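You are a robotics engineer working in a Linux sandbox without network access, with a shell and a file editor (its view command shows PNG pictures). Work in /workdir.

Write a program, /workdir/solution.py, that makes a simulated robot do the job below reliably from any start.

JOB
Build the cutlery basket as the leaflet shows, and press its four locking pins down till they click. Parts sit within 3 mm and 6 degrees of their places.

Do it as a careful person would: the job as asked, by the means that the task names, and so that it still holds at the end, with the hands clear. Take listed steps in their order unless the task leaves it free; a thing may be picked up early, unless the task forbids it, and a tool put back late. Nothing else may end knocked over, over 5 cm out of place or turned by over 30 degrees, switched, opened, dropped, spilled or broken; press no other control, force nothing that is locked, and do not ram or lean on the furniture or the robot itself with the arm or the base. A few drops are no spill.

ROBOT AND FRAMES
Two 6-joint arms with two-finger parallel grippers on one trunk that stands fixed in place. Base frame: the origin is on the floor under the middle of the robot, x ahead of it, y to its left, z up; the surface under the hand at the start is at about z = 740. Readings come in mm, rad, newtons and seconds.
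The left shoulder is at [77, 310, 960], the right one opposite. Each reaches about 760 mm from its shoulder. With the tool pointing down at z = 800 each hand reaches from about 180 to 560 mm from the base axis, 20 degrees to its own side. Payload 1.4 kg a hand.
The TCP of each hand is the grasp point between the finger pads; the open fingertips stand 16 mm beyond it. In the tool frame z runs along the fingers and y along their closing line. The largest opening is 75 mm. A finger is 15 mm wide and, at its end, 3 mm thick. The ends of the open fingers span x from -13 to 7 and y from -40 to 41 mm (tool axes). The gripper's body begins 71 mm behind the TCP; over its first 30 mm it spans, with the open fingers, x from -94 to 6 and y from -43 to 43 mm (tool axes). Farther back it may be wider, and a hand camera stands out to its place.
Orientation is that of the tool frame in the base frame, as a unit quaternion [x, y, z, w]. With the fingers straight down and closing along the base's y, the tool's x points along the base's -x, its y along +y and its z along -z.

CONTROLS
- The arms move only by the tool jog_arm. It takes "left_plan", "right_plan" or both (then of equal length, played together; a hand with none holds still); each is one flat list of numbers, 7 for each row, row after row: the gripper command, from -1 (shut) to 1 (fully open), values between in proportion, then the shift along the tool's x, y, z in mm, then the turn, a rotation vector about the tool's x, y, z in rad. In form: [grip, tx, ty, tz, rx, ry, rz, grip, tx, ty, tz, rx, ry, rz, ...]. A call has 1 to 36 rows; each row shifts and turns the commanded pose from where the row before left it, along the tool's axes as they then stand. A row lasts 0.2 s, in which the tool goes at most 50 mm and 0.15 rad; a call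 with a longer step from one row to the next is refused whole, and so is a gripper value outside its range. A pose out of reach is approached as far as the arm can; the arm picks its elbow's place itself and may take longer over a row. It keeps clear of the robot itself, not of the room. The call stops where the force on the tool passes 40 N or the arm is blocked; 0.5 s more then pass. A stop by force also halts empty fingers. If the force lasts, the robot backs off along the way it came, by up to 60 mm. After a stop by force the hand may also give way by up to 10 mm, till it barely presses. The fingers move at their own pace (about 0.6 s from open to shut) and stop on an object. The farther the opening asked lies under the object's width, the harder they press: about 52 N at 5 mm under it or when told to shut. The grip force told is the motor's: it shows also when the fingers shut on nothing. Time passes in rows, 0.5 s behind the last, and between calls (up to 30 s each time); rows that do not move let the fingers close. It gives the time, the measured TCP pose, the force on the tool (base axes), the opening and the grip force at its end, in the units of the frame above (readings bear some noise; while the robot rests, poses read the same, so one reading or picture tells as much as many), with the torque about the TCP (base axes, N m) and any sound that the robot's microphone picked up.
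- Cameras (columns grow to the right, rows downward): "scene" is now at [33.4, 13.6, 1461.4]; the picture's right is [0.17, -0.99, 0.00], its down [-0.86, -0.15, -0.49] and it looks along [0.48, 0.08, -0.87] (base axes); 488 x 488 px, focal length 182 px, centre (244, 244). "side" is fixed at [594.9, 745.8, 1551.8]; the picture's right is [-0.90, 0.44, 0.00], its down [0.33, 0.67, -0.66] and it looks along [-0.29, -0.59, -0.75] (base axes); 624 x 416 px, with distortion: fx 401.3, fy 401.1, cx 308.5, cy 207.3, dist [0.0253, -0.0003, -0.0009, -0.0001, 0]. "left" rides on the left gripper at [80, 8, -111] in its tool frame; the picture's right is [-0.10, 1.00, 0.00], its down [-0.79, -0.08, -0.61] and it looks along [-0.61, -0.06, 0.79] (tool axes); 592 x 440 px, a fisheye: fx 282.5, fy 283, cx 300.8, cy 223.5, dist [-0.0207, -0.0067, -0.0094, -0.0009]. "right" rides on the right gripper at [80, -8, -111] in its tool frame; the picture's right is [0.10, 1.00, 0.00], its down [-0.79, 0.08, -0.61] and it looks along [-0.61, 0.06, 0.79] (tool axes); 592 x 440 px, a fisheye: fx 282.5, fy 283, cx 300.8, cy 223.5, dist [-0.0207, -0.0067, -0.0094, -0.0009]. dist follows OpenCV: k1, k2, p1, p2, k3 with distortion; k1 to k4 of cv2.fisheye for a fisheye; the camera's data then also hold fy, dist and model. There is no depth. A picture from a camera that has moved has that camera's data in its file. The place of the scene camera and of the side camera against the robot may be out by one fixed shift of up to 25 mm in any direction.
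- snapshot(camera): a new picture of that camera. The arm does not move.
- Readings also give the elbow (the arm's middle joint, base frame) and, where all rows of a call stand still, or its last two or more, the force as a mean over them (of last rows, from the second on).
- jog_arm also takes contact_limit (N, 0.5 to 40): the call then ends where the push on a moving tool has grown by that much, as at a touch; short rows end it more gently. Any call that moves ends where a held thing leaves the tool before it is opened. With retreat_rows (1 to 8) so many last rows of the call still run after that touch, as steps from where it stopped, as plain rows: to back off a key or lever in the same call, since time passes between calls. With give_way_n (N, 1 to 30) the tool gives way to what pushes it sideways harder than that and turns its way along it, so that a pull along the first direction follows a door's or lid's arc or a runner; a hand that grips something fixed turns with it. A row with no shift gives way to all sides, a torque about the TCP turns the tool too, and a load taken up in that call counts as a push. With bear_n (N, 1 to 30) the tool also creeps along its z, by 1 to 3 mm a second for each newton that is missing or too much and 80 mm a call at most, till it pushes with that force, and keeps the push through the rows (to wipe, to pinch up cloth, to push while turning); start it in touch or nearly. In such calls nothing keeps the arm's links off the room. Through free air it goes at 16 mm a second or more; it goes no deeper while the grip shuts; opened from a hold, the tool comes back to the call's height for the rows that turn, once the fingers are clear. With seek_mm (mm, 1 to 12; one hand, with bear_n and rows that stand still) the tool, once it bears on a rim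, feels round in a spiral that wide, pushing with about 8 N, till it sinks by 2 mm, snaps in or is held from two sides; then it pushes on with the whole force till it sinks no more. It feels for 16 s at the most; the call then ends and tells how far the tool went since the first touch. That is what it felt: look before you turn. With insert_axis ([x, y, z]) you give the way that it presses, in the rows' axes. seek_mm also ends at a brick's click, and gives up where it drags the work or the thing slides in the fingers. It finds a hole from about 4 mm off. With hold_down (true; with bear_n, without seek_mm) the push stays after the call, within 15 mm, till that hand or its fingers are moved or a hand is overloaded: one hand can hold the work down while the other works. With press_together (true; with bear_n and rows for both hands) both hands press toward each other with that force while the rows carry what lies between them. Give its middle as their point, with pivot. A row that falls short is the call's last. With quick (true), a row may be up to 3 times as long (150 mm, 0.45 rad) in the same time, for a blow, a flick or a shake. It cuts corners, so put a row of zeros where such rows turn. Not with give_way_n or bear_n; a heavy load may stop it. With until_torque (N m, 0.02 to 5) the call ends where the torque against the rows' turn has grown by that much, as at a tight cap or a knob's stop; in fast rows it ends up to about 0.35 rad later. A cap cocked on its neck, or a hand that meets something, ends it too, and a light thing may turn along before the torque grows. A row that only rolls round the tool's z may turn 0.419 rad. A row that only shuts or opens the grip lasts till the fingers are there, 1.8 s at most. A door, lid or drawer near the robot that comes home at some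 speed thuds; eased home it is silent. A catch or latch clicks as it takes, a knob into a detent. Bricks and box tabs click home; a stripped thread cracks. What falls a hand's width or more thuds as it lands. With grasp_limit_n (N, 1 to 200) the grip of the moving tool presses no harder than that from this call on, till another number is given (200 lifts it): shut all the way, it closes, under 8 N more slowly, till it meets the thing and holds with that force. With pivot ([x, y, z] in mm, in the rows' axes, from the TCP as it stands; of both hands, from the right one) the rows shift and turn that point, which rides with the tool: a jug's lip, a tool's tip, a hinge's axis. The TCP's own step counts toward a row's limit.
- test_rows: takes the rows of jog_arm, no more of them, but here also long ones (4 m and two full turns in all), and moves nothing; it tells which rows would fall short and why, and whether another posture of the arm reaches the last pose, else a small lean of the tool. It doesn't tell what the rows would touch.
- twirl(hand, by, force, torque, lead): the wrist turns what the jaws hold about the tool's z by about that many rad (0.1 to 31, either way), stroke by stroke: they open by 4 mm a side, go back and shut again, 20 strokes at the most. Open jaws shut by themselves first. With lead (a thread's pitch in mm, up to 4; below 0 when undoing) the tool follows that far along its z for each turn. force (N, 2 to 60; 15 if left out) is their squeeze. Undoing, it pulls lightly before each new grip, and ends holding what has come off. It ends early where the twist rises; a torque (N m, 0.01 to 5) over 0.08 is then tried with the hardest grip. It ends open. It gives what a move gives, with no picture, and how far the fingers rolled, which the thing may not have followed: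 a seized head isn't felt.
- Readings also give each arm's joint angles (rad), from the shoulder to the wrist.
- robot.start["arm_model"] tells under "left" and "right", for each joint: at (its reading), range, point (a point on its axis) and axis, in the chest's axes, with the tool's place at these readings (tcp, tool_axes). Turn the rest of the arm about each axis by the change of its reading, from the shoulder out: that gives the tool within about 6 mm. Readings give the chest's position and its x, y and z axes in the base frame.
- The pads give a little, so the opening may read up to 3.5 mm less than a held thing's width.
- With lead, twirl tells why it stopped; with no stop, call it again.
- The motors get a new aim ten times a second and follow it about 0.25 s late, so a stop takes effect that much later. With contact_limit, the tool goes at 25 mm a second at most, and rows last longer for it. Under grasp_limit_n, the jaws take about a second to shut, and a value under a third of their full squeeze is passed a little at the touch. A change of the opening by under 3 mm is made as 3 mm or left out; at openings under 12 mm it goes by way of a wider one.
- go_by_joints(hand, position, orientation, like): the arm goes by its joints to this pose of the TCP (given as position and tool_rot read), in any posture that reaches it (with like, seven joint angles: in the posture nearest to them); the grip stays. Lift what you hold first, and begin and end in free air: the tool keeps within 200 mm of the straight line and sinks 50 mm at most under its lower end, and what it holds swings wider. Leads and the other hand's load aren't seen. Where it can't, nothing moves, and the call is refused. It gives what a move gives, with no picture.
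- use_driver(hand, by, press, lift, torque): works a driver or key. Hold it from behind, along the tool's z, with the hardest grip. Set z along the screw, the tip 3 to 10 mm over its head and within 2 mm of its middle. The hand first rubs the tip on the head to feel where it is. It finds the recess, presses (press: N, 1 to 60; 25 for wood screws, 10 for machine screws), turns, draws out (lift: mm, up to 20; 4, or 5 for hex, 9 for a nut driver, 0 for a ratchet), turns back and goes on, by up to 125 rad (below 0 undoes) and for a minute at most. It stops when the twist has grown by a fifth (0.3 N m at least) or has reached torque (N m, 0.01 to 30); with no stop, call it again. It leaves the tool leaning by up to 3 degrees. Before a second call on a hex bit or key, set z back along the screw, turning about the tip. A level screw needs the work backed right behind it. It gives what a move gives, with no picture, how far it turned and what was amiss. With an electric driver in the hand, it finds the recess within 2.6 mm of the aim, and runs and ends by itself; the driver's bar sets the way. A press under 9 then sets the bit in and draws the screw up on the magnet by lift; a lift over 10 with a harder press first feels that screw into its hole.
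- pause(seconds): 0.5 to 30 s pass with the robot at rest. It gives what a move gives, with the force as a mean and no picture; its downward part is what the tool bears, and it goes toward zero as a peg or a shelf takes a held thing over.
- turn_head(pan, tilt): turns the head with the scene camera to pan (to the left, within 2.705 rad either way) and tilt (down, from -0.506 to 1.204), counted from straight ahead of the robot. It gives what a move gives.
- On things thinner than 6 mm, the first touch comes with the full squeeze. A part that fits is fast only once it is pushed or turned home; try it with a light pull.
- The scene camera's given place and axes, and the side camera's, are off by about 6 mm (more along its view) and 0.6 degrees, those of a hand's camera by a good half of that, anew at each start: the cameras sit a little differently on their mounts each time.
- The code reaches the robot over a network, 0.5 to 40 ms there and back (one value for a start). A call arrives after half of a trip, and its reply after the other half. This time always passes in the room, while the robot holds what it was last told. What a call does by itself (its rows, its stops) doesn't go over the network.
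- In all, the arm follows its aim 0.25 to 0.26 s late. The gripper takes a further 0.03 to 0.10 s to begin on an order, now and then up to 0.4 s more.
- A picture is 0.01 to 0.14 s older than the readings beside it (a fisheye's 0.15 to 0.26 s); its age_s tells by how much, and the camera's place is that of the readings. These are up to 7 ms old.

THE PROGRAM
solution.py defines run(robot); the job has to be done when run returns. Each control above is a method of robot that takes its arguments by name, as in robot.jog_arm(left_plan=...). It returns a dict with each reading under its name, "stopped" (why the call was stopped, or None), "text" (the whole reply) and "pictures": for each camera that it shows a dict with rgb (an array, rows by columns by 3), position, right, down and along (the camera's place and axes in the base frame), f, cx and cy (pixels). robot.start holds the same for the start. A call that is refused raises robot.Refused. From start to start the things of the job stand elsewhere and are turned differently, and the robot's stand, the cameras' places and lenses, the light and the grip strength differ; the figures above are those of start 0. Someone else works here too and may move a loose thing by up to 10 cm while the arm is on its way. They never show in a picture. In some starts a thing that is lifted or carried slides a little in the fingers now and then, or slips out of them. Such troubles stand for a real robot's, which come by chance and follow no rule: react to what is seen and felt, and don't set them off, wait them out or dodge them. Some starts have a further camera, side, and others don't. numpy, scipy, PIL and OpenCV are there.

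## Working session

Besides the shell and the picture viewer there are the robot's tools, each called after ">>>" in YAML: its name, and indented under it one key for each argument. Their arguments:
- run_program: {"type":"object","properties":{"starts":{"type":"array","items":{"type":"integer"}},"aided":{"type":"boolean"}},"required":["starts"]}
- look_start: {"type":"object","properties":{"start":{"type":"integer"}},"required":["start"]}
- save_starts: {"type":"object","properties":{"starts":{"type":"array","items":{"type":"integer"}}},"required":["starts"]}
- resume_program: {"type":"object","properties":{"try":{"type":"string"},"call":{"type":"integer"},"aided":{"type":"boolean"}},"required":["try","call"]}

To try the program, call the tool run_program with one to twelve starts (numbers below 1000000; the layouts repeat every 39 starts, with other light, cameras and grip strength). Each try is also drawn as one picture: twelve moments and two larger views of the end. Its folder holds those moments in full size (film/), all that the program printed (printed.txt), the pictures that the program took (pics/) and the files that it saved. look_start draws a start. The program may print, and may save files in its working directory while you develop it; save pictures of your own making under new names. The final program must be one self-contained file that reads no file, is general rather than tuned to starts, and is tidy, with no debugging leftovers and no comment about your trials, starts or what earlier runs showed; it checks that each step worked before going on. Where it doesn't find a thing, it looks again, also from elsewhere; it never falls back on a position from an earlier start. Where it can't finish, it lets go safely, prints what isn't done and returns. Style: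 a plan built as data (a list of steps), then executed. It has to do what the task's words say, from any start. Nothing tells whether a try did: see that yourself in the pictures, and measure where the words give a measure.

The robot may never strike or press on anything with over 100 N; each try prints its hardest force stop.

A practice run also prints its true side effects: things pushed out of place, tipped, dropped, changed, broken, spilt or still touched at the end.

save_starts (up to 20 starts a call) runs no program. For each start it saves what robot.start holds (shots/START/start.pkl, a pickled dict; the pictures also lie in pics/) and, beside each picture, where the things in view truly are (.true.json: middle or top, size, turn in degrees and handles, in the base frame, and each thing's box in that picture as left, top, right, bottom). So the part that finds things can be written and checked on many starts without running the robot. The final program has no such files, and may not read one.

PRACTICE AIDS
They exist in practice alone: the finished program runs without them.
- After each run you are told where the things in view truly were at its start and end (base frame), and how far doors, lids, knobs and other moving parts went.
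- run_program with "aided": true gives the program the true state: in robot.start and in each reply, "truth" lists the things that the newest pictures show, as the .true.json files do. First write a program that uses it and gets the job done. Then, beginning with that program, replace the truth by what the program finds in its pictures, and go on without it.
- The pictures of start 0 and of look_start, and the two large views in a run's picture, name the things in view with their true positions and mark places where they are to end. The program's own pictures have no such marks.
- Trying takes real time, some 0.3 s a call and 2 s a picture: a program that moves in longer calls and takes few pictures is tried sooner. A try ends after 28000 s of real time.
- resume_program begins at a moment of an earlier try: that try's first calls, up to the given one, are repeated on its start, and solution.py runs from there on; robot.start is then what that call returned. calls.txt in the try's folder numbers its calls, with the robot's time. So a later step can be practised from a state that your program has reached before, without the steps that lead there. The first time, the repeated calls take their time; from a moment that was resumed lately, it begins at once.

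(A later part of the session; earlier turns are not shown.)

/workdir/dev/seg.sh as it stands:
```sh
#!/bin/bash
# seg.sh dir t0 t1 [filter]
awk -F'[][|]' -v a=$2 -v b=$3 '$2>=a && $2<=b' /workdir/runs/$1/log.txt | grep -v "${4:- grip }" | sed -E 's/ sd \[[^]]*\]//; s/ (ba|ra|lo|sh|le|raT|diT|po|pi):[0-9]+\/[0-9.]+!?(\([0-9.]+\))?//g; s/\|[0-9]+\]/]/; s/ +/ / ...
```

```bash
cd /workdir; for s in 21 76 27 29 25; do echo == $s; grep -E "PRINT|PRESS|heard|stance" runs/020_start$s/log.txt | tail -45 | cut -c1-120; done
```

```text
== 21
[674|369] PRESS post [272.6  55.2 836.4] 2.6
[674|369]   stance left [0.0, -0.0, -1.0] [-1.   0.  15.5]
[1036|592]   TEXT heard: thud
[1036|592] PRINT Setback: the right arm was stopped in row 11 (right hand): the held thing left the tool; the commanded 
[1166|667] PRESS pin [ 522.  -124.8  814.4] 26.4
[1166|667]   stance right [0.35, 0.2, -0.91] [ 4.   0.  15.5]
[1196|679]   TEXT heard: snap
[1201|683] PRESS pin [522.2  57.1 837. ] 48.7
[1201|683]   stance left [0.51, -0.29, -0.81] [ 4.   0.  15.5]
[1231|698] PRINT Setback: a pin hasn't clicked
[1234|702] PRESS pin [522.7  56.1 827. ] 38.6
[1234|702]   stance left [0.51, -0.29, -0.81] [ 4.   0.  15.5]
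[1254|715] PRINT Setback: the pin isn't where it was
[1266|723] PRESS pin [521.3  55.1 826.9] 38.5
[1266|723]   stance left [0.51, -0.29, -0.81] [ 4.   0.  15.5]
[1286|734] PRINT Setback: a pin hasn't clicked
[1290|738] PRESS pin [523.1  55.3 826.2] 37.8
[1290|738]   stance left [0.51, -0.29, -0.81] [ 4.   0.  15.5]
[1310|751] PRINT Setback: the pin isn't where it was
[1322|759] PRESS pin [521.1  56.6 825. ] 36.7
[1322|759]   stance left [0.51, -0.29, -0.81] [ 4.   0.  15.5]
[1345|772] PRINT Setback: the pin isn't where it was
[1357|780] PRESS pin [523.6  56.1 825.5] 37.3
[1357|780]   stance left [0.51, -0.29, -0.81] [ 4.   0.  15.5]
[1381|792] PRINT Setback: the left arm was stopped in row 6 (left hand): the arm was blocked (hand on something outside)
[1386|797] PRESS pin [522.1  54.9 825.4] 37.2
[1386|797]   stance left [0.51, -0.29, -0.81] [ 4.   0.  15.5]
[1388|799] PRINT Setback: the pin isn't where it was
[1388|799] PRINT Not done: press pin 2 of 4 till it clicks; press pin 3 of 4 till it clicks; press pin 4 of 4 till it cl
[1394|800] PRINT 1393.9 275 2643
== 76
[327|121] PRINT Setback: the fingers don't get round the post
[354|134] PRINT Setback: the fingers don't get round the post
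[1187|633] PRESS pin [ 504.6 -154.7  828.8] 40.9
[1187|633]   stance right [0.35, 0.2, -0.91] [ 4.   0.  15.5]
[1214|646] PRINT Setback: a pin hasn't clicked
[1218|650] PRESS pin [ 504.  -154.6  826. ] 38.1
[1218|650]   stance right [0.35, 0.2, -0.91] [ 4.   0.  15.5]
[1242|665] PRINT Setback: the right arm was stopped in row 3 (right hand): the arm was blocked (hand on something outsid
[1247|670] PRESS pin [ 504.3 -155.   825.6] 37.7
[1247|670]   stance right [0.35, 0.2, -0.91] [ 4.   0.  15.5]
[1271|685]   TEXT heard: snap
[1278|690] PRESS pin [503.8  96.1 830.7] 41.5
[1278|690]   stance left [0.35, -0.2, -0.91] [ 4.   0.  15.5]
[1288|693] PRINT Setback: the pin isn't where it was
[1301|701] PRESS pin [504.4  94.3 827.8] 38.7
[1301|701]   stance left [0.35, -0.2, -0.91] [ 4.   0.  15.5]
[1304|703] PRINT Setback: the pin isn't where it was
[1316|711] PRESS pin [503.7  96.2 825.5] 36.3
[1316|711]   stance left [0.35, -0.2, -0.91] [ 4.   0.  15.5]
[1321|713] PRINT Setback: the pin isn't where it was
[1387|736] PRESS pin [ 321.5 -156.   829.3] 41.5
[1387|736]   stance right [0.18, 0.1, -0.98] [ 4.   0.  15.5]
[1425|750]   TEXT heard: snap
[1429|754] PRESS pin [318.7  95.9 838. ] 49.1
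[1429|754]   stance left [0.18, -0.1, -0.98] [ 4.   0.  15.5]
[1438|757] PRINT Setback: the pin isn't where it was
[1449|765] PRESS pin [317.5  95.7 830. ] 41.1
[1449|765]   stance left [0.18, -0.1, -0.98] [ 4.   0.  15.5]
[1471|778]   TEXT heard: snap
[1495|788] PRINT Setback: a pin is out of its seat
[1519|798] PRINT Setback: a pin is out of its seat
[1543|808] PRINT Setback: a pin is out of its seat
[1567|818] PRINT Setback: a pin is out of its seat
[1590|828] PRINT Setback: a pin is out of its seat
[1614|838] PRINT Setback: a pin is out of its seat
[1638|848] PRINT Setback: a pin is out of its seat
[1638|848] PRINT Not done: check the basket; take the hands away
[1644|849] PRINT 1643.8 276 2834
== 27
[556|299] PRINT Setback: the right arm was stopped in row 7 (right hand): the arm was blocked; the commanded pose is now
[998|589] PRESS pin [ 505.3 -103.4  829.8] 41.6
[998|589]   stance right [0.35, 0.2, -0.91] [ 4.   0.  15.5]
[1032|604]   TEXT heard: snap
[1036|608] PRESS pin [502.9 149.3 832. ] 42.9
[1036|608]   stance left [0.35, -0.2, -0.91] [ 4.   0.  15.5]
[1063|622]   TEXT heard: snap
[1069|627] PRESS pin [ 321.4 -105.3  831.3] 42.8
[1069|627]   stance right [0.18, 0.1, -0.98] [ 4.   0.  15.5]
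[1095|640]   TEXT heard: snap
[1100|644] PRESS pin [320.  148.2 838.4] 49.1
[1100|644]   stance left [0.18, -0.1, -0.98] [ 4.   0.  15.5]
[1109|647] PRINT Setback: the pin isn't where it was
[1118|655] PRESS pin [320.3 149.2 822.8] 33.6
[1118|655]   stance left [0.0, -0.0, -1.0] [-1.   0.  15.5]
[1136|665]   TEXT heard: snap
[1165|676] PRINT The basket is built and its four pins are locked.
[1165|676] PRINT 1165.0 236 2180
== 29
[799|414] PRESS post [239.9 -57.  836.6] 2.6
[799|414]   stance right [0.0, 0.0, -1.0] [-1.   0.  15.5]
[1122|634] PRESS pin [494.5 122.9 836. ] 48.4
[1122|634]   stance left [0.35, -0.2, -0.91] [ 4.   0.  15.5]
[1132|637] PRINT Setback: the pin isn't where it was
[1144|645] PRESS pin [492.9 122.7 823.5] 35.7
[1144|645]   stance left [0.35, -0.2, -0.91] [ 4.   0.  15.5]
[1161|654]   TEXT heard: snap
[1165|658] PRESS pin [492.4 -59.8 829.9] 42.4
[1165|658]   stance right [0.35, 0.2, -0.91] [ 4.   0.  15.5]
[1195|673]   TEXT heard: snap
[1200|677] PRESS pin [241.5 124.3 817.9] 29.0
[1200|677]   stance left [0.0, -0.0, -1.0] [-1.   0.  15.5]
[1224|688]   TEXT heard: snap
[1228|692] PRESS pin [241.4 -58.5 829.9] 41.4
[1228|692]   stance right [0.1, 0.18, -0.98] [ 4.   0.  15.5]
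[1238|695] PRINT Setback: the pin isn't where it was
[1248|703] PRESS pin [243.1 -59.  816. ] 27.6
[1248|703]   stance right [0.1, 0.18, -0.98] [ 4.   0.  15.5]
[1267|713]   TEXT heard: snap
[1290|723] PRINT The basket is built and its four pins are locked.
[1290|723] PRINT 1290.3 250 2454
== 25
[105|41] PRINT Setback: the fingers don't get round the post
[280|131] PRINT Setback: the basket isn't where it was
[1063|597] PRESS pin [488.3  84.7 827.1] 38.2
[1063|597]   stance left [0.35, -0.2, -0.91] [ 4.   0.  15.5]
[1089|609]   TEXT heard: snap
[1093|613] PRESS pin [ 486.9 -166.9  816.5] 28.5
[1093|613]   stance right [0.18, 0.1, -0.98] [ 4.   0.  15.5]
[1115|623]   TEXT heard: snap
[1120|627] PRESS pin [304.1  84.8 837.8] 48.7
[1120|627]   stance left [0.18, -0.1, -0.98] [ 4.   0.  15.5]
[1149|642]   TEXT heard: snap
[1154|646] PRESS pin [ 304.5 -168.4  825.8] 37.6
[1154|646]   stance right [0.0, 0.0, -1.0] [-1.   0.  15.5]
[1175|656]   TEXT heard: snap
[1198|666] PRINT The basket is built and its four pins are locked.
[1198|666] PRINT 1197.8 231 2236
```

```bash
cd /workdir; dev/seg.sh 020_start21 1160 1260; dev/seg.sh 020_start76 1180 1330
```

```text
[1161] push 2 [270. -122.1 834.6] F [-0.4 -0.7 4.4]
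[1163] push 0 [271.3 -122.3 834.7] F [0.7 -0.4 4.]
[1166] v254 l rel [-0.3 -0.2 46.9] t-e [-0.9 1.3 2.1] tilt 2
[1166] v255 r rel [-0.3 -0.1 48.1] t-e [-0.4 0.4 0.9] tilt 2
[1166] PRESS pin [522. -124.8 814.4] 26.4
[1166] stance right [0.35, 0.2, -0.91] [4. 0. 15.5]
[1179] v256 r rel [-0.4 0.3 26.4] t-e [-0. 0.2 -0.9] tilt 0
[1183] run 0 [-0.2 -3.9 -0.7] 
[1185] run 0 [-1. -0.6 -4.9] 
[1187] run 0 [0.4 0.1 0.2] 
[1190] run 7 [-1.5 -1.6 -6.4] 
[1192] push 9 [523.1 -124.2 911.4] F [0.3 0.5 7.6]
[1194] push 9 [521. -126.8 898.8] F [0.6 -0.1 8.3]
[1196] TEXT heard: snap
[1197] push 0 [522.7 -126.2 886.2] F [-1.8 -0.3 2.8]
[1201] v257 r rel [-0.3 0.3 -2.5] t-e [-0.5 -0. 0.9] tilt 0
[1201] PRESS pin [522.2 57.1 837.] 48.7
[1201] stance left [0.51, -0.29, -0.81] [4. 0. 15.5]
[1211] v258 l rel [0.2 -0. 48.7] t-e [-1.2 -0.4 -0.7] tilt 2
[1215] run 0 [0.1 -0.8 4.8] 
[1217] run 0 [0.6 0.2 -0.1] 
[1220] run 7 [-4.4 2.4 -5.3] 
[1222] push 9 [522.9 52.3 925.2] F [0.2 -0.8 9.9]
[1224] push 9 [522.3 54.5 925.7] F [0.5 -1.9 9.1]
[1227] push 0 [531.3 47.9 918.8] F [-0.9 0. 2.3]
[1231] v259 l rel [0.5 -0. 38.6] t-e [-1.3 1.4 0.5] tilt 1
[1231] PRINT Setback: a pin hasn't clicked
[1234] PRESS pin [522.7 56.1 827.] 38.6
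[1234] stance left [0.51, -0.29, -0.81] [4. 0. 15.5]
[1236] v260 l rel [0.6 -0.1 38.2] t-e [-1.7 1.6 0.9] tilt 1
[1240] run 0 [-0.7 -0.8 -0.8] 
[1243] run 7 [-9.6 5.3 -6.4] 
[1245] push 9 [531.9 49.8 923.5] F [0.6 -0.9 13.1]
[1248] push 9 [529.1 53.2 903.3] F [2.6 -1.9 7.7]
[1251] push 0 [538.3 48.1 899.2] F [3.8 -2.4 0.8]
[1254] v261 l rel [0.6 -0.1 18.4] t-e [-2. 0.6 19.7] tilt 1
[1254] PRINT Setback: the pin isn't where it was
[1258] SEEK pin [521.1 57.5 806.8]
[1180] push 0 [319.6 -156.7 844.4] F [0.1 0.1 0.3]
[1182] push 2 [320.9 -156.1 828.6] F [-0.8 -1.1 6.7]
[1184] push 0 [321.1 -155.6 828.7] F [-1.1 -1.7 6.2]
[1187] v234 l rel [0.1 -0.2 41.] t-e [0.1 1.3 0.4] tilt 1
[1187] v235 r rel [0.1 -0.1 41.5] t-e [0.1 0.7 -0.1] tilt 1
[1187] PRESS pin [504.6 -154.7 828.8] 40.9
[1187] stance right [0.35, 0.2, -0.91] [4. 0. 15.5]
[1198] v236 r rel [-0. -0.2 40.9] t-e [0.1 1.3 -0.] tilt 1
[1202] run 0 [-0.7 -0.2 -3.7] 
[1204] run 0 [-0.4 -0.2 -1.6] 
[1207] run 7 [-4.5 -1.6 -7.6] 
[1208] push 9 [508.9 -153.8 927.7] F [0.8 1. 8.3]
[1211] push 0 [517.5 -151.3 926.4] F [-0.7 -0.5 7.7]
[1214] v237 r rel [0. 0. 38.1] t-e [-0.4 0.1 1.8] tilt 0
[1214] PRINT Setback: a pin hasn't clicked
[1218] PRESS pin [504. -154.6 826.] 38.1
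[1218] stance right [0.35, 0.2, -0.91] [4. 0. 15.5]
[1220] v238 r rel [0. 0.2 37.7] t-e [-0.9 -0.2 2.2] tilt 0
[1223] run 0 [0.9 -1.8 2.7] 
[1226] run 0 [0.4 0.2 1.3] 
[1229] run 7 [-2.9 -0.2 -10.1] 
[1230] push 9 [507.4 -155. 927.5] F [0.3 -1.5 8.2]
[1233] push 14 [512.4 -151. 922.8] F [-1.4 -0.4 21.8]
[1236] push 19 [510.2 -152.1 916.3] F [-0.2 -0.5 24.7]
[1239] push 19 [510.7 -153.4 915.7] F [-0.8 -0.1 24.]
[1242] TEXT stops so far: 1
[1242] TEXT stopped in row 3 (right hand): the arm was blocked (hand on something outside); the commanded pose is now the measured one
[1242] PRINT Setback: the right arm was stopped in row 3 (right hand): the arm was blocked (hand on something outside); the commanded pose is now the 
[1243] TEXT stops so far: 1
[1245] TEXT stops so far: 1
[1246] TEXT stops so far: 1
[1247] TEXT stops so far: 1
[1247] TEXT stops so far: 1
[1247] PRESS pin [504.3 -155. 825.6] 37.7
[1247] stance right [0.35, 0.2, -0.91] [4. 0. 15.5]
[1249] TEXT stops so far: 1
[1249] v239 r rel [-0.1 0.2 37.] t-e [-1. -0.3 1.8] tilt 0
[1250] TEXT stops so far: 1
[1253] TEXT stops so far: 1
[1253] run 0 [1.4 -0.8 3.1] 
[1255] TEXT stops so far: 1
[1255] run 0 [-1.1 -0.3 -0.9] 
[1258] TEXT stops so far: 1
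[1258] run 7 [-2.5 0.1 -9.7] 
[1259] TEXT stops so far: 1
[1259] push 9 [507.8 -155.2 926.1] F [1. -0.5 11.7]
[1261] TEXT stops so far: 1
[1262] TEXT stops so far: 1
[1262] push 14 [513.5 -152.6 922.] F [-1.3 -1.3 21.1]
[1264] TEXT stops so far: 1
[1265] TEXT stops so far: 1
[1265] push 19 [511.1 -153.6 915.8] F [-0.1 -0.8 24.3]
[1267] TEXT stops so far: 1
[1268] TEXT stops so far: 1
[1268] push 19 [511.3 -153.2 915.4] F [-1.8 0.4 25.1]
[1270] TEXT stops so far: 1
[1271] TEXT heard: snap
[1271] TEXT stops so far: 1
[1271] push 24 [496.3 -160.8 882.1] F [1.9 0.9 21.7]
[1273] TEXT stops so far: 1
[1275] TEXT stops so far: 1
[1275] push 0 [509.4 -153.9 902.4] F [0. -0.3 -0.8]
[1277] TEXT stops so far: 1
[1278] TEXT stops so far: 1
[1278] v240 r rel [0.3 -0.1 -2.9] t-e [-0.4 0.2 1.8] tilt 0
[1278] PRESS pin [503.8 96.1 830.7] 41.5
[1278] stance left [0.35, -0.2, -0.91] [4. 0. 15.5]
[1283] TEXT stops so far: 1
[1288] TEXT stops so far: 1
[1288] v241 l rel [0.4 0.1 41.5] t-e [0.7 2.2 -1.8] tilt 1
[1288] PRINT Setback: the pin isn't where it was
[1289] TEXT stops so far: 1
[1290] TEXT stops so far: 1
[1291] TEXT stops so far: 1
[1292] TEXT stops so far: 1
[1292] SEEK pin [504. 96.2 830.7]
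[1296] TEXT stops so far: 1
[1296] v242 l rel [0.4 0.1 41.5] t-e [0.6 0.2 -2.8] tilt 2
[1301] TEXT stops so far: 1
[1301] v243 l rel [0.4 0.1 41.5] t-e [0.6 2.2 -2.8] tilt 0
[1301] sweep pin 0 True [503.7 94.7 828.2] 0.64
[1301] FOUND pin [504.4 94.3 827.8]
[1301] PRESS pin [504.4 94.3 827.8] 38.7
[1301] stance left [0.35, -0.2, -0.91] [4. 0. 15.5]
[1304] TEXT stops so far: 1
[1304] v244 l rel [2.2 0.4 38.7] t-e [0.4 4.5 0.2] tilt 0
[1304] PRINT Setback: the pin isn't where it was
[1306] TEXT stops so far: 1
[1306] TEXT stops so far: 1
[1307] TEXT stops so far: 1
[1308] TEXT stops so far: 1
[1308] SEEK pin [504.5 94.3 827.8]
[1313] TEXT stops so far: 1
[1313] v245 l rel [2.2 0.4 38.7] t-e [0.4 4.5 0.2] tilt 0
[1316] TEXT stops so far: 1
[1316] TRUEMOVE cutlery basket [410. -27. 775.] [406. -27. 775.]
[1316] v246 l rel [2.2 0.4 38.7] t-e [-2.6 5.5 -6.9] tilt 0
[1316] sweep pin 0 True [504.1 96.6 825.3] 0.59
[1316] FOUND pin [503.7 96.2 825.5]
[1316] PRESS pin [503.7 96.2 825.5] 36.3
[1316] stance left [0.35, -0.2, -0.91] [4. 0. 15.5]
[1321] TEXT stops so far: 1
[1321] v247 l rel [0.3 -0.2 36.2] t-e [-2.8 4.5 -4.3] tilt 0
[1321] PRINT Setback: the pin isn't where it was
[1322] TEXT stops so far: 1
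[1323] TEXT stops so far: 1
[1324] TEXT stops so far: 1
[1325] TEXT stops so far: 1
[1325] SEEK pin [503.7 96.3 825.3]
[1330] TEXT stops so far: 1
[1330] v248 l rel [0.3 -0.2 36.2] t-e [-2.8 4.5 -4.3] tilt 0
```

```bash
cd /workdir; cat src/b_models.py
```

```text
# ---------------------------------------------------------------- the things' shapes

BLUE, YELLOW, RED, WHITE, GREY, STEEL, DARK = range(7)

BASKET_HALF, BASKET_HIGH, FLOOR = np.array([140.0, 105.0]), 70.0, 4.0
WALL, RIBBED_WALL = 6.0, 8.7
CORNERS = combos((-126, 126), (-91, 91))
LONG_SLOTS, SHORT_SLOTS = (-33.2, 33.2), (-67.25, 0.0, 67.25)
DIVIDER_HIGH, DIVIDER_THICK = 76.0, 4.0
RAIL_HIGH, RAIL_BAR = 14.0, 15.5
POST_LONG, POST_RADIUS, SPIGOT_RADIUS, BORE_RADIUS = 71.0, 11.4, 7.5, 4.0
SPIGOT = 12.5
SHOULDER_AT = POST_LONG / 2 - SPIGOT
PIN_LONG, PIN_RADIUS, HEAD_RADIUS, HEAD_HIGH = 98.0, 3.5, 11.8, 15.5
TRAY_HALF, TRAY_FLOOR, TRAY_RIM = np.array([170.4, 135.5]), 4.0, 11.0
RACK_HALF, RACK_HOLES = 93.7, (-75.0, -25.0, 25.0, 75.0)
POST_RACK_Y, POST_RACK_HIGH, PIN_RACK_Y, PIN_RACK_HIGH = 27.5, 21.0, -27.0, 44.0
CLIP_ROWS = (-90.0, -45.0, 0.0, 45.0, 90.0)
LEAFLET_WIDE, LEAFLET_HIGH, LEAFLET_LEAN = 420.0, 297.0, 30 * DEG


class Shape:
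    """Boxes and upright cylinders that fill a thing, and points on its edges.

    An edge point holds its place, its tangent, the normals of the two faces that meet
    there, its colour, and whether it also shows where it is no outline (the first face
    is then the brighter one)."""

    def __init__(self, colour):
        self.colour = colour
        self.solids = np.zeros((0, 8))
        self.edges = np.zeros((0, 14))
        self.barrels = []

    def solid(self, low, high, round_=False, colour=None):
        low, high = np.minimum(low, high), np.maximum(low, high)
        row = [*(low + high) / 2, *(high - low) / 2, round_, self.colour if colour is None else colour]
        self.solids = np.vstack([self.solids, row])

    def _add(self, places, tangents, first, second, colour, crease):
        columns = np.broadcast_arrays(places, tangents, first, second)
        tags = np.tile([self.colour if colour is None else colour, crease], (len(places), 1))
        self.edges = np.vstack([self.edges, np.hstack([*columns, tags])])

    def line(self, a, b, first, second, step=5.0, colour=None, crease=False):
        a, b = np.array(a, float), np.array(b, float)
        count = max(1, round(norm(b - a) / step))
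        shares = (np.arange(count) + 0.5)[:, None] / count
        self._add(a + shares * (b - a), unit(b - a), first, second, colour, crease)

    def ring(self, centre, radius, first=Z, hole=False, count=16, colour=None, crease=False):
        angles = np.arange(count) * 2 * np.pi / count
        out = np.stack([np.cos(angles), np.sin(angles), 0 * angles], -1)
        self._add(centre + radius * out, np.cross(Z, out), first, -out if hole else out, colour, crease)

    def oblong(self, centre, half, first=Z, hole=False, cut=(5, 5), **look):
        for sign, (out, run, k) in itertools.product((-1, 1), ((X, Y, 0), (Y, X, 1))):
            middle, reach = centre + sign * half[k] * out, (half[1 - k] - cut[k]) * run
            self.line(middle - reach, middle + reach, first, out * (-sign if hole else sign), **look)

    def barrel(self, low, high, radius, xy=(0, 0), colour=None, step=4.0, fill=True):
        colour = self.colour if colour is None else colour
        count = max(1, round((high - low - 2) / step))
        heights = low + 1 + (np.arange(count) + 0.5) / count * (high - low - 2)
        self.barrels += [(*xy, z, radius, colour) for z in heights]
        if fill:
            self.solid((xy[0] - radius, xy[1] - radius, low), (xy[0] + radius, xy[1] + radius, high), True, colour)

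    def balls(self):
        """Balls (x, y, z, radius) that roughly fill the shape."""
        balls = []
        for row in self.solids:
            radius = row[3:6].min()
            spans = [np.linspace(-half, half, 1 + int(np.ceil(half / 11))) for half in row[3:6] - radius]
            balls += [(*place, radius) for place in row[:3] + combos(*spans)]
        return np.array(balls)

    def outline(self, eye):
        """The edge points that show from a place, each with the way out of its face."""
        place, tangent, first, second = (self.edges[:, i:i + 3] for i in (0, 3, 6, 9))
        sight = unit(eye - place)
        a, b = dot(first, sight), dot(second, sight)
        crease = self.edges[:, 13] > 0
        shows = np.where(crease, a > 0.12, (a * b < 0) | ((np.minimum(a, b) < 0.03) & (np.maximum(a, b) > 0)))
        out = np.where((a > b)[:, None] | crease[:, None], second, first)
        rows = np.hstack([place, tangent, out, self.edges[:, 12:13], (crease & (b > 0))[:, None]])[shows]
        if self.barrels:
            barrels = np.array(self.barrels)
            away = (eye - barrels[:, :3]) * [1, 1, 0]
            cos = np.minimum(barrels[:, 3] / (norm(away) + 1e-9), 1)[:, None]
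            for sign in (-1, 1):
                out = cos * unit(away) + sign * np.sqrt(1 - cos ** 2) * np.cross(Z, unit(away))
                sides = np.hstack([barrels[:, :3] + barrels[:, 3:4] * out, Z + 0 * out, out, barrels[:, 4:], 0 * cos])
                rows = np.vstack([rows, sides[cos[:, 0] < 0.9]])
        return rows


def frame_shape(high, wall):
    """What basket and rail share: four walls, and corner blocks with a hole in each."""
    shape = Shape(BLUE)
    x, y = BASKET_HALF
    for sign in (-1, 1):
        shape.solid((-112, sign * (y - wall), 0), (112, sign * y, high))
        shape.solid((sign * (x - wall), -77, 0), (sign * x, 77, high))
    shape.oblong(high * Z, BASKET_HALF, crease=True)
    shape.oblong(high * Z, BASKET_HALF - wall, hole=True, cut=(30 - wall, 30 - wall), crease=True)
    for corner in CORNERS:
        sx, sy = np.sign(corner)
        shape.solid((*corner - 14, 0), (*corner + 14, high))
        shape.ring((*corner, high), 7.45, hole=True, crease=True)
        shape.line((sx * 112, sy * 81, high), (sx * 112, sy * (y - wall - 1), high), Z, -sx * X, 4, crease=True)
        shape.line((sx * 116, sy * 77, high), (sx * (x - wall - 1), sy * 77, high), Z, -sy * Y, 4, crease=True)
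    return shape


def basket_shape():
    shape = frame_shape(BASKET_HIGH, WALL)
    shape.solid((*-BASKET_HALF, 0), (*BASKET_HALF, FLOOR))
    shape.oblong(0.7 * Z, BASKET_HALF - 0.5, -Z, step=10)
    for corner in CORNERS:
        shape.barrel(0, BASKET_HIGH, 5, np.sign(corner) * (BASKET_HALF - 5), step=6, fill=False)
    return shape


def divider_shape(length, colour, notches):
    shape = Shape(colour)
    half, thick = length / 2, DIVIDER_THICK / 2
    shape.solid((-half, -thick, 0), (half, thick, DIVIDER_HIGH))
    ends = [-half, *(x + side * 5 for x in notches for side in (-1, 1)), half]
    for sign in (-1, 1):
        for a, b in zip(ends[::2], ends[1::2]):
            shape.line((a + 2, sign * thick, DIVIDER_HIGH), (b - 2, sign * thick, DIVIDER_HIGH), Z, sign * Y, 6)
        shape.line((-half + 4, sign * thick, 0), (half - 4, sign * thick, 0), -Z, sign * Y, 10)
        for end in (-1, 1):
            shape.line((end * half, sign * thick, 4), (end * half, sign * thick, DIVIDER_HIGH - 2), end * X, sign * Y, 4)
        shape.line((sign * half, -1.2, DIVIDER_HIGH), (sign * half, 1.2, DIVIDER_HIGH), Z, sign * X, 0.6)
    return shape


def post_shape():
    """The origin is at the middle."""
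    shape = Shape(GREY)
    end = POST_LONG / 2
    shape.barrel(-SHOULDER_AT, SHOULDER_AT, POST_RADIUS, step=3)
    shape.solid((-SPIGOT_RADIUS, -SPIGOT_RADIUS, 1 - end), (SPIGOT_RADIUS, SPIGOT_RADIUS, end - 1), True)
    for sign in (-1, 1):
        shape.barrel(*sorted((sign * SHOULDER_AT, sign * (end - 2))), SPIGOT_RADIUS, step=2.5, fill=False)
        shape.ring(sign * SHOULDER_AT * Z, POST_RADIUS, sign * Z, count=20)
        shape.ring(sign * (end - 1) * Z, SPIGOT_RADIUS - 0.6, sign * Z)
        shape.ring(sign * end * Z, BORE_RADIUS, sign * Z, hole=True, count=12, crease=True)
    return shape


def pin_shape():
    """The origin is at the tip."""
    shape = Shape(RED)
    neck = PIN_LONG - HEAD_HIGH
    shape.barrel(2, neck, PIN_RADIUS, colour=STEEL, step=3)
    shape.barrel(neck, PIN_LONG - 2, HEAD_RADIUS, step=2.5)
    shape.ring(neck * Z, HEAD_RADIUS, -Z, count=28)
    shape.ring((PIN_LONG - 2) * Z, HEAD_RADIUS, count=28)
    shape.ring(0.7 * Z, PIN_RADIUS - 0.7, -Z, count=12, colour=STEEL)
    return shape


def tray_shape(racks):
    shape = Shape(DARK)
    x, y = TRAY_HALF
    shape.solid((-x, -y, 0), (x, y, TRAY_FLOOR))
    for sign in (-1, 1):
        shape.solid((-x, sign * (y - 4), 0), (x, sign * y, TRAY_RIM))
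        shape.solid((sign * (x - 4), -y, 0), (sign * x, y, TRAY_RIM))
    shape.oblong(TRAY_RIM * Z, TRAY_HALF, cut=(20, 20), step=12)
    for y, half, high, hole in racks:
        shape.solid((-RACK_HALF, y - half, 0), (RACK_HALF, y + half, high), colour=WHITE)
        shape.oblong(np.array([0, y, high]), (RACK_HALF, half), colour=WHITE, crease=True)
        for x in RACK_HOLES:
            shape.ring((x, y, high), hole, hole=True, count=12, colour=WHITE, crease=True)
    return shape


def leaflet_shape():
    """The origin is at the middle of the lower edge; z runs up the sheet, x into it."""
    shape = Shape(WHITE)
    half = LEAFLET_WIDE / 2
    shape.solid((0, -half, 0), (30, half, LEAFLET_HIGH))
    for z, out in ((0, -Z), (LEAFLET_HIGH, Z)):
        shape.line((0, -half, z), (0, half, z), -X, out, 8, crease=True)
    for sign in (-1, 1):
        shape.line((0, sign * half, 0), (0, sign * half, LEAFLET_HIGH), -X, sign * Y, 8, crease=True)
    return shape


SHAPES = {
    "basket": basket_shape(),
    "rail": frame_shape(RAIL_HIGH, RAIL_BAR),
    "long divider": divider_shape(266, YELLOW, SHORT_SLOTS),
    "short divider": divider_shape(196, WHITE, ()),
    "post": post_shape(),
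    "pin": pin_shape(),
    "rail tray": tray_shape([(POST_RACK_Y, 18.3, POST_RACK_HIGH, 8.4), (PIN_RACK_Y, 15.6, PIN_RACK_HIGH, 4.9)]),
    "divider tray": tray_shape([]),
    "leaflet": leaflet_shape(),
}

# The right hand's fingers in tool axes, y counting outward from the pad: the back's outline, and the pad's far edge.
FINGER_BACKS = {-1: [(6.4, 0, 14.2), (7.8, 2.1, 12), (7.7, 5.05, -4.7), (8, 6.7, -14.6), (7.5, 22.3, -51.4), (5.3, 23.95, -62)],
                1: [(5.8, 0, 15.3), (8.1, 1.2, 11.35), (8, 4.35, -6.2), (8.2, 5.85, -15), (8.2, 22.7, -55.5), (8, 22.9, -62.4)]}
FINGER_PADS = {-1: [(-17.3, 0.5, 4.4), (-37, 1.5, -20.5)], 1: [(-17.6, 0.4, 4.4), (-44, 1.3, -30)]}


def finger_lines(side, opening):
    for sign in (-1, 1):
        way = sign if side == "right" else -sign
        yield way, *(np.array(line[sign]) * [1, way, 1] + way * opening / 2 * Y for line in (FINGER_BACKS, FINGER_PADS))


def fingers_shape(side, opening):
    shape = Shape(DARK)
    to_camera = unit(X - Z)
    for way, back, pad in finger_lines(side, opening):
        shape.line(back[0], back[1], to_camera, Z, 1.0, crease=True)
        for a, b in zip(back[1:], back[2:]):
            shape.line(a, b, to_camera, way * Y, 2.5, crease=True)
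        if opening > 18:
            shape.line(*pad, to_camera, -way * Y, 3.0, crease=True)
    return shape


def rod_shape(radius, low, high):
    shape = Shape(DARK)
    shape.barrel(low, high, radius)
    return shape


def stand_shape():
    """The plate that carries both arms, their feet, and the head's mast with room to spare."""
    shape = Shape(DARK)
    shape.solid((-60, -450, 838), (195, 450, 896))
    for y in (-300, 300):
        shape.barrel(896, 1000, 50, (SHOULDER[0], y))
    shape.barrel(896, 1600, 75, (-35, 0))
    return shape


# A finger in slices along the tool's z: the slice's place, its far edge and its thickness.
FINGER_SLICES = ((13.8, -11, 3.6), (5, -22, 6), (-5, -35, 9), (-16, -50, 12.5), (-29, -68, 17), (-44, -86, 21), (-60, -97, 24))
STAND, UPPER_ARM_ROD, FOREARM_ROD, WRIST_MOTOR = stand_shape(), rod_shape(42, 0, 300), rod_shape(52, -40, 260), rod_shape(38, -30, 98)


def gripper_shape(side, opening):
    shape = Shape(DARK)
    for (z, far, thick), way in itertools.product(FINGER_SLICES, (-1, 1)):
        shape.solid((far, way * opening / 2, min(z + 7, 16)), (8, way * (opening / 2 + thick), z - 7))
    shape.solid((-94, -48, -101), (8, 48, -64))
    shape.barrel(-280, -101, 33, (-TCP_OFFSET, 0))
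    y = 9 if side == "left" else -9
    shape.solid((-20, y - 9, -138), (75, y + 9, -118))
    shape.solid((70, y - 15, -140), (107, y + 15, -103))
    return shape


def gripper_balls(side, opening):
    """Balls that cover the fingers closely and the rest with some room to spare."""
    fingers = [(x, way * (opening + thick) / 2, z, thick / 2 + 0.4) for z, far, thick in FINGER_SLICES for way in (-1, 1)
               for x in np.linspace(far + thick / 2, 7.5 - thick / 2, 6)]
    camera = 9 if side == "left" else -9
    body = [(x, y, -80, 14) for x, y in combos(np.linspace(-86, -2, 5), np.linspace(-36, 36, 4))]
    body += [(x, y, -98, 22) for x, y in combos((-76, -12), (-26, 0, 26))]
    body += [(-TCP_OFFSET, 0, z, 42) for z in (-120, -170)] + [(x, camera, -128, 20) for x in (10, 35, 60)]
    horns = [(-91, way * (opening / 2 + y), -53, 4) for way in (-1, 1) for y in (3, 12, 21)]
    return np.array(fingers + horns + body + [(88, camera, -121, 28)])
```

```bash
cd /workdir; ls; ls runs/020_start21 | grep -v '^v[0-9]' | head -30; ls -la dev | head -80; git log --oneline 2>/dev/null | head
```

```text
dev
pics
runs
shots
solution.py
src
start0
tr.py
tr2.py
calls.txt
film
film.png
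job592.pkl
job698.pkl
job715.pkl
job734.pkl
job751.pkl
job772.pkl
job792.pkl
log.txt
pics
printed.txt
solution.py
total 36232
drwxr-xr-x 2 agent agent     4096 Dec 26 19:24 .
drwxr-xr-x 8 agent agent     4096 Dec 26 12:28 ..
-rw-r--r-- 1 agent agent     1976 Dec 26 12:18 Ts.pkl
-rw-r--r-- 1 agent agent     1976 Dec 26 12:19 Ts2.pkl
-rw-r--r-- 1 agent agent     1976 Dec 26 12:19 Ts3.pkl
-rw-r--r-- 1 agent agent     2776 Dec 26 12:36 arm0.py
-rwxr-xr-x 1 agent agent      131 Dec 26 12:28 build.sh
-rw-r--r-- 1 agent agent     2870 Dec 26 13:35 ds.py
-rw-r--r-- 1 agent agent     2889 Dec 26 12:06 ex0.py
-rw-r--r-- 1 agent agent     1675 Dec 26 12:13 ex1.py
-rw-r--r-- 1 agent agent     1761 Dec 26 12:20 ex2.py
-rw-r--r-- 1 agent agent     1580 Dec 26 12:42 ex3.py
-rw-r--r-- 1 agent agent     3188 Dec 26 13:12 ex4.py
-rw-r--r-- 1 agent agent     1607 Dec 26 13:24 ex5.py
-rw-r--r-- 1 agent agent      422 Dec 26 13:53 ex6.py
-rw-r--r-- 1 agent agent      511 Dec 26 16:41 ex7.py
-rw-r--r-- 1 agent agent     1890 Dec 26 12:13 exlib.py
-rw-r--r-- 1 agent agent     2635 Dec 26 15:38 fake.py
-rw-r--r-- 1 agent agent     9667 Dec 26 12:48 fing.pkl
-rw-r--r-- 1 agent agent     1252 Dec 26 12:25 fing0.py
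-rw-r--r-- 1 agent agent     3712 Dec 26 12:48 fing1.py
-rw-r--r-- 1 agent agent     1890 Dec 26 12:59 found.pkl
-rw-r--r-- 1 agent agent     4176 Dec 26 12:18 geo0.py
-rw-r--r-- 1 agent agent     1645 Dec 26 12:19 geo1.py
-rw-r--r-- 1 agent agent     1275 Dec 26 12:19 geo2.py
-rw-r--r-- 1 agent agent     2126 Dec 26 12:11 kin.py
-rw-r--r-- 1 agent agent     6427 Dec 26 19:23 log.py
-rw-r--r-- 1 agent agent      819 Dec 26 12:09 mont.py
-rw-r--r-- 1 agent agent     9161 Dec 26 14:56 posts2.pkl
-rw-r--r-- 1 agent agent     1102 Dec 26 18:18 rp.py
-rwxr-xr-x 1 agent agent      299 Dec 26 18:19 seg.sh
-rw-r--r-- 1 agent agent   119566 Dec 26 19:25 sol.py
-rw-r--r-- 1 agent agent      966 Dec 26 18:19 st.py
-rw-r--r-- 1 agent agent      756 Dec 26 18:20 st2.py
-rw-r--r-- 1 agent agent      197 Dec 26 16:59 sub.py
-rw-r--r-- 1 agent agent 24442913 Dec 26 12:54 t1.pkl
-rw-r--r-- 1 agent agent     1594 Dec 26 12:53 t1.py
-rw-r--r-- 1 agent agent     1232 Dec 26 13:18 t10.py
-rw-r--r-- 1 agent agent     1646 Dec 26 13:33 t11.py
-rw-r--r-- 1 agent agent     1305 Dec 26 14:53 t12.py
-rw-r--r-- 1 agent agent      727 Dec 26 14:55 t13.py
-rw-r--r-- 1 agent agent      802 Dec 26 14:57 t14.py
-rw-r--r-- 1 agent agent     1323 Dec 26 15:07 t15.py
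-rw-r--r-- 1 agent agent      615 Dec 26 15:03 t16.py
-rw-r--r-- 1 agent agent     1554 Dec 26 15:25 t17.py
-rw-r--r-- 1 agent agent     1003 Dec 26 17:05 t18.py
-rw-r--r-- 1 agent agent     1512 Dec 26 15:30 t19.py
-rw-r--r-- 1 agent agent     1412 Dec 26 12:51 t2.py
-rw-r--r-- 1 agent agent     1332 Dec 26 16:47 t20.py
-rw-r--r-- 1 agent agent     1576 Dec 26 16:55 t21.py
-rw-r--r-- 1 agent agent      792 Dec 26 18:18 t22.py
-rw-r--r-- 1 agent agent      328 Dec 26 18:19 t23.py
-rw-r--r-- 1 agent agent     1678 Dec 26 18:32 t24.py
-rw-r--r-- 1 agent agent      444 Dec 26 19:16 t25.py
-rw-r--r-- 1 agent agent     1278 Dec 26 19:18 t26.py
-rw-r--r-- 1 agent agent     1367 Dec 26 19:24 t27.py
-rw-r--r-- 1 agent agent      744 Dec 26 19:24 t27b.py
-rw-r--r-- 1 agent agent      772 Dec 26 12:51 t3.py
-rw-r--r-- 1 agent agent     2007 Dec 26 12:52 t4.py
-rw-r--r-- 1 agent agent      745 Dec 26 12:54 t5.py
-rw-r--r-- 1 agent agent      753 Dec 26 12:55 t6.py
-rw-r--r-- 1 agent agent     1393 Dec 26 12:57 t7.py
-rw-r--r-- 1 agent agent      714 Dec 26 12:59 t8.py
-rw-r--r-- 1 agent agent      737 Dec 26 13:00 t9.py
-rw-r--r-- 1 agent agent     1285 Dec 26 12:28 t_kin.py
-rw-r--r-- 1 agent agent      202 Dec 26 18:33 unp.py
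-rw-r--r-- 1 agent agent  6712366 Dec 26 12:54 views.pkl
-rw-r--r-- 1 agent agent  5531878 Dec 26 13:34 views2.pkl
```

```bash
cd /workdir; for d in runs/019_* runs/018_*; do echo $d $(grep -c "PRESS pin" $d/log.txt) $(grep -c "heard: snap" $d/log.txt) $(grep "PRESS pin" $d/log.txt | awk '{print $NF}' | tr '\n' ' '); done; dev/seg.sh 019_start1 1000 1400 | grep -A14 "PRESS pin" | head -50
```

```text
runs/019_start1 4 4 40.2 27.9 19.1 16.2
runs/019_start11 4 4 28.5 14.5 5.0 8.6
runs/019_start13 4 4 8.3 8.8 22.0 20.0
runs/019_start15 4 4 29.1 9.0 39.5 17.8
runs/019_start17 4 4 24.8 25.7 14.3 7.9
runs/019_start22 4 4 6.9 25.1 17.7 29.4
runs/019_start26 6 4 41.3 0 0 27.6 35.7 39.7
runs/019_start3 4 4 25.3 14.4 20.1 25.9
runs/019_start37 4 4 23.9 39.4 29.1 13.3
runs/019_start5 0 0
runs/019_start8 4 4 12.8 20.9 40.0 17.4
runs/019_start9 0 0
runs/018_start1 0 0
runs/018_start14 4 4 6.2 39.7 19.8 28.7
runs/018_start2 4 4 25.0 41.4 18.5 25.2
runs/018_start20 4 4 3.9 10.2 22.3 24.1
runs/018_start22 0 0
runs/018_start26 0 0
runs/018_start30 4 4 29.3 13.1 14.9 8.5
runs/018_start34 4 4 14.4 20.1 15.9 5.3
runs/018_start37 4 4 26.1 33.4 36.9 38.2
runs/018_start4 4 4 26.5 40.9 15.5 38.9
runs/018_start5 4 4 16.9 10.8 11.3 21.6
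runs/018_start9 0 0
```

```bash
cd /workdir; git init -q . 2>/dev/null; printf 'runs\nshots\nstart0\npics\n*.pkl\n*.png\n*.jpg\n__pycache__\n' > .gitignore; git add -A >/dev/null 2>&1; git -c user.name=a -c user.email=a@b commit -qm "state at batch 4" 2>&1 | tail -1; grep -n "def press" -A48 runs/019_start1/solution.py | head -70; for s in 1 26; do dev/seg.sh 019_start$s 0 3000 | grep -A14 "PRESS pin" | head -34; done
```

```text
bash: line 219: git: command not found
1975:    def press(self, thing, spot, travel, forces):
1976-        """Presses a thing down with the shut fingertips, harder and harder till it snaps; tells whether it did."""
1977-        grips = np.array([pinch(0 * Z, tilt * DEG, FINGERTIP[2]) @ at(z=-abs(tilt) / 6) for tilt in (0, -12, 12, -24, 24, -36, 36)])
1978-        options = []
1979-        for arm in self.arms:
1980-            stances = Stances(arm, at(*apply(thing.pose, spot)), spins(12), grips, [0] * len(grips), HOVER,
1981-                              self.world.solids([*self.arms, thing]))
1982-            for grip in range(len(grips)):
1983-                turn, cost = stances.best(grip)
1984-                options.append((cost + 0.4 * grip, arm, stances.poses[grip, turn or 0]))
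1985-        cost, arm, pose = min(options, key=lambda option: option[0])
1986-        if cost == np.inf:
1987-            raise Trouble(f"no hand can press on the {thing.kind}")
1988-        stance = moved(pose, -apply(thing.pose, spot))
1989-
1990-        def goal(height):
1991-            return moved(stance, apply(thing.pose, spot) + height * Z)
1992-
1993-        self.park(self.other(arm))
1994-        arm.gap = 40
1995-        self.travel(arm, arm.joints_for(goal(HOVER))[0])
1996-        self.look(arm)
1997-        arm.grip(0)
1998-        for _ in range(3):
1999-            arm.run_in(goal(8), FINGERTIP[None])
2000-            if norm(arm.miss(goal(8), FINGERTIP)) < 2:
2001-                break
2002-        arm.run_in(goal(2), FINGERTIP[None], 3)
2003-        arm.heard = ""
2004-        arm.push(forces[0], FINGERTIP, rests=0)
2005-        arm.slide(goal(-travel), 4)
2006-        for force in forces[1:]:
2007-            if "snap" not in arm.heard:
2008-                arm.push(force, FINGERTIP)
2009-        sunk = np.clip(arm.miss(goal(0), FINGERTIP)[2], 0, travel)
2010-        thing.own_pose = moved(thing.pose, -sunk * Z)
2011-        self.world.loosen(thing, doubts(0.3, 2, 0.005, 0.003))
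2012-        self.world.loosen(thing.root, doubts(1, 0.05, 0.0003, 0.004))
2013-        arm.push(0, FINGERTIP, rests=0)
2014-        arm.rise(HOVER)
2015-        arm.grip(40)
2016-        self.look(arm)
2017-        return "snap" in arm.heard
2018-
2019-
2020-# ---------------------------------------------------------------- the job
2021-
2022-LOOKS = {"right": [(330, -350), (500, -350), (500, -50), (350, -50)], "left": [(330, 300), (500, 300), (450, 100)]}
2023-NEAR_EDGE, FAR_EDGE, SHIFT_REACH = (200, -650), (800, 600), 104
[884] PRESS pin [525.5 50.4 926.9] 40.2
[894] v190 l rel [0.6 -0.3 40.3] t-e [-1.1 0.3 -0.5] tilt 0
[898] run 0 [-0.5 -0.6 -0.6] 
[900] run 3 [0.9 -0.5 -2.8] 
[902] push 9 [517.8 53.4 928.9] F [1.1 -0.6 6.6]
[904] TEXT heard: snap
[906] push 0 [521.4 52.5 889.2] F [-1.6 -0.3 4.9]
[909] v191 l rel [0.8 -0.4 -2.3] t-e [-1.5 0.5 1.1] tilt 1
[909] PRESS pin [522.7 -132.2 914.] 27.9
[919] v192 r rel [0.2 0.5 27.9] t-e [-1.5 0.1 0.2] tilt 0
[923] run 0 [0.9 -0.1 2.8] 
[926] run 0 [0.7 0.2 0.9] 
[928] run 3 [0.8 0.2 -2.1] 
[930] push 9 [517.8 -133.6 914.7] F [1. 0.2 8.7]
[932] TEXT heard: snap
[933] push 0 [520. -133.6 888.8] F [0.5 0.6 3.9]
[936] v193 r rel [0.5 0.5 -1.9] t-e [-1.9 0. 1.] tilt 0
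[936] PRESS pin [269.9 49.1 906.5] 19.1
[947] v194 l rel [-0.3 0.1 19.1] t-e [0. 1.1 -1.2] tilt 0
[951] run 0 [2. -1.4 3.1] 
[953] run 0 [-0.8 1.5 -1.] 
[956] run 3 [-0. -0. -2.3] 
[957] push 9 [269.9 50. 902.3] F [-0.5 -0.1 8.3]
[959] TEXT heard: snap
[960] push 0 [269.9 50.2 887.2] F [-0.2 -0.7 8.7]
[963] v195 l rel [-0.2 0.3 -2.] t-e [-0.1 0.5 -0.1] tilt 1
[963] PRESS pin [269.8 -132.3 903.1] 16.2
[973] v196 r rel [0. -0.1 16.2] t-e [-0.9 1.1 0.2] tilt 0
[977] run 0 [-0.3 -0.4 1.8] 
[980] run 3 [1.1 0.5 -2.2] 
[981] push 9 [269.3 -132.6 898.1] F [-0.4 0.4 7.7]
[982] TEXT heard: snap
[984] push 0 [269.1 -132.3 886.5] F [-0.2 1. 7.9]
[987] v197 r rel [0.2 -0.1 -1.3] t-e [-1.2 1.1 -0.4] tilt 0
[1021] PRESS pin [563.1 -107.3 927.5] 41.3
[1030] TRUEMOVE rail tray [534. -260. 762.] [554. -261. 762.]
[1030] v213 r rel [0.5 0.2 41.3] t-e [-0.6 0.5 -0.3] tilt 1
[1034] run 0 [-3. -0.1 -2.7] 
[1036] run 0 [-0.4 -0.7 -1.] 
[1038] run 3 [0.2 0.1 -0.5] 
[1040] push 9 [541.3 -115.5 912.] F [-1. -0.8 0.1]
[1044] push 14 [522.6 -128.7 838.8] F [-1.4 -0.8 6.4]
[1046] push 19 [524.7 -129.4 835.2] F [-1.8 -1.3 11.5]
[1047] push 24 [522.2 -131.2 828.4] F [-3.6 -1.3 13.6]
[1049] push 30 [520.7 -131.6 827.] F [-4.4 -3. 20.4]
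[1051] push 0 [542.3 -123.5 849.] F [-1.1 -0.9 -0.9]
[1054] v214 r rel [0.7 0.2 -0.] t-e [0.4 0.4 40.] tilt 1
[1054] PRINT Setback: a pin hasn't clicked
[1060] PRESS pin [563.2 -106.6 886.2] 0
[1062] v215 r rel [0.7 0.2 -0.] t-e [0.4 0.4 40.] tilt 1
[1066] run 0 [-7.4 -1.7 -30.7] 
[1068] run 0 [-8.2 -3.1 -29.8] 
[1070] run 0 [-7.9 -3.3 -29.5] 
[1073] run 3 [-7.8 -4. -37.8] 
[1074] push 9 [567.4 -103.9 922.6] F [-2.3 -1.1 21.9]
[1079] push 14 [567.4 -104.9 922.1] F [-3.5 -0.6 21.7]
[1080] TEXT stops so far: 1
[1080] TEXT stopped in row 5 (right hand): the arm was blocked (hand on something outside); the commanded pose is now the measured one
[1080] PRINT Setback: the right arm was stopped in row 5 (right hand): the arm was blocked (hand on something outside); the commanded pose is now the 
[1082] TEXT stops so far: 1
[1082] TEXT stops so far: 1
[1083] TEXT stops so far: 1
[1084] TEXT stops so far: 1
[1084] PRESS pin [563.2 -106.5 886.2] 0
[1086] TEXT stops so far: 1
[1086] v216 r rel [0.7 0.2 -0.] t-e [-0.6 0.4 39.] tilt 0
[1087] TEXT stops so far: 1
[1090] TEXT stops so far: 1
```

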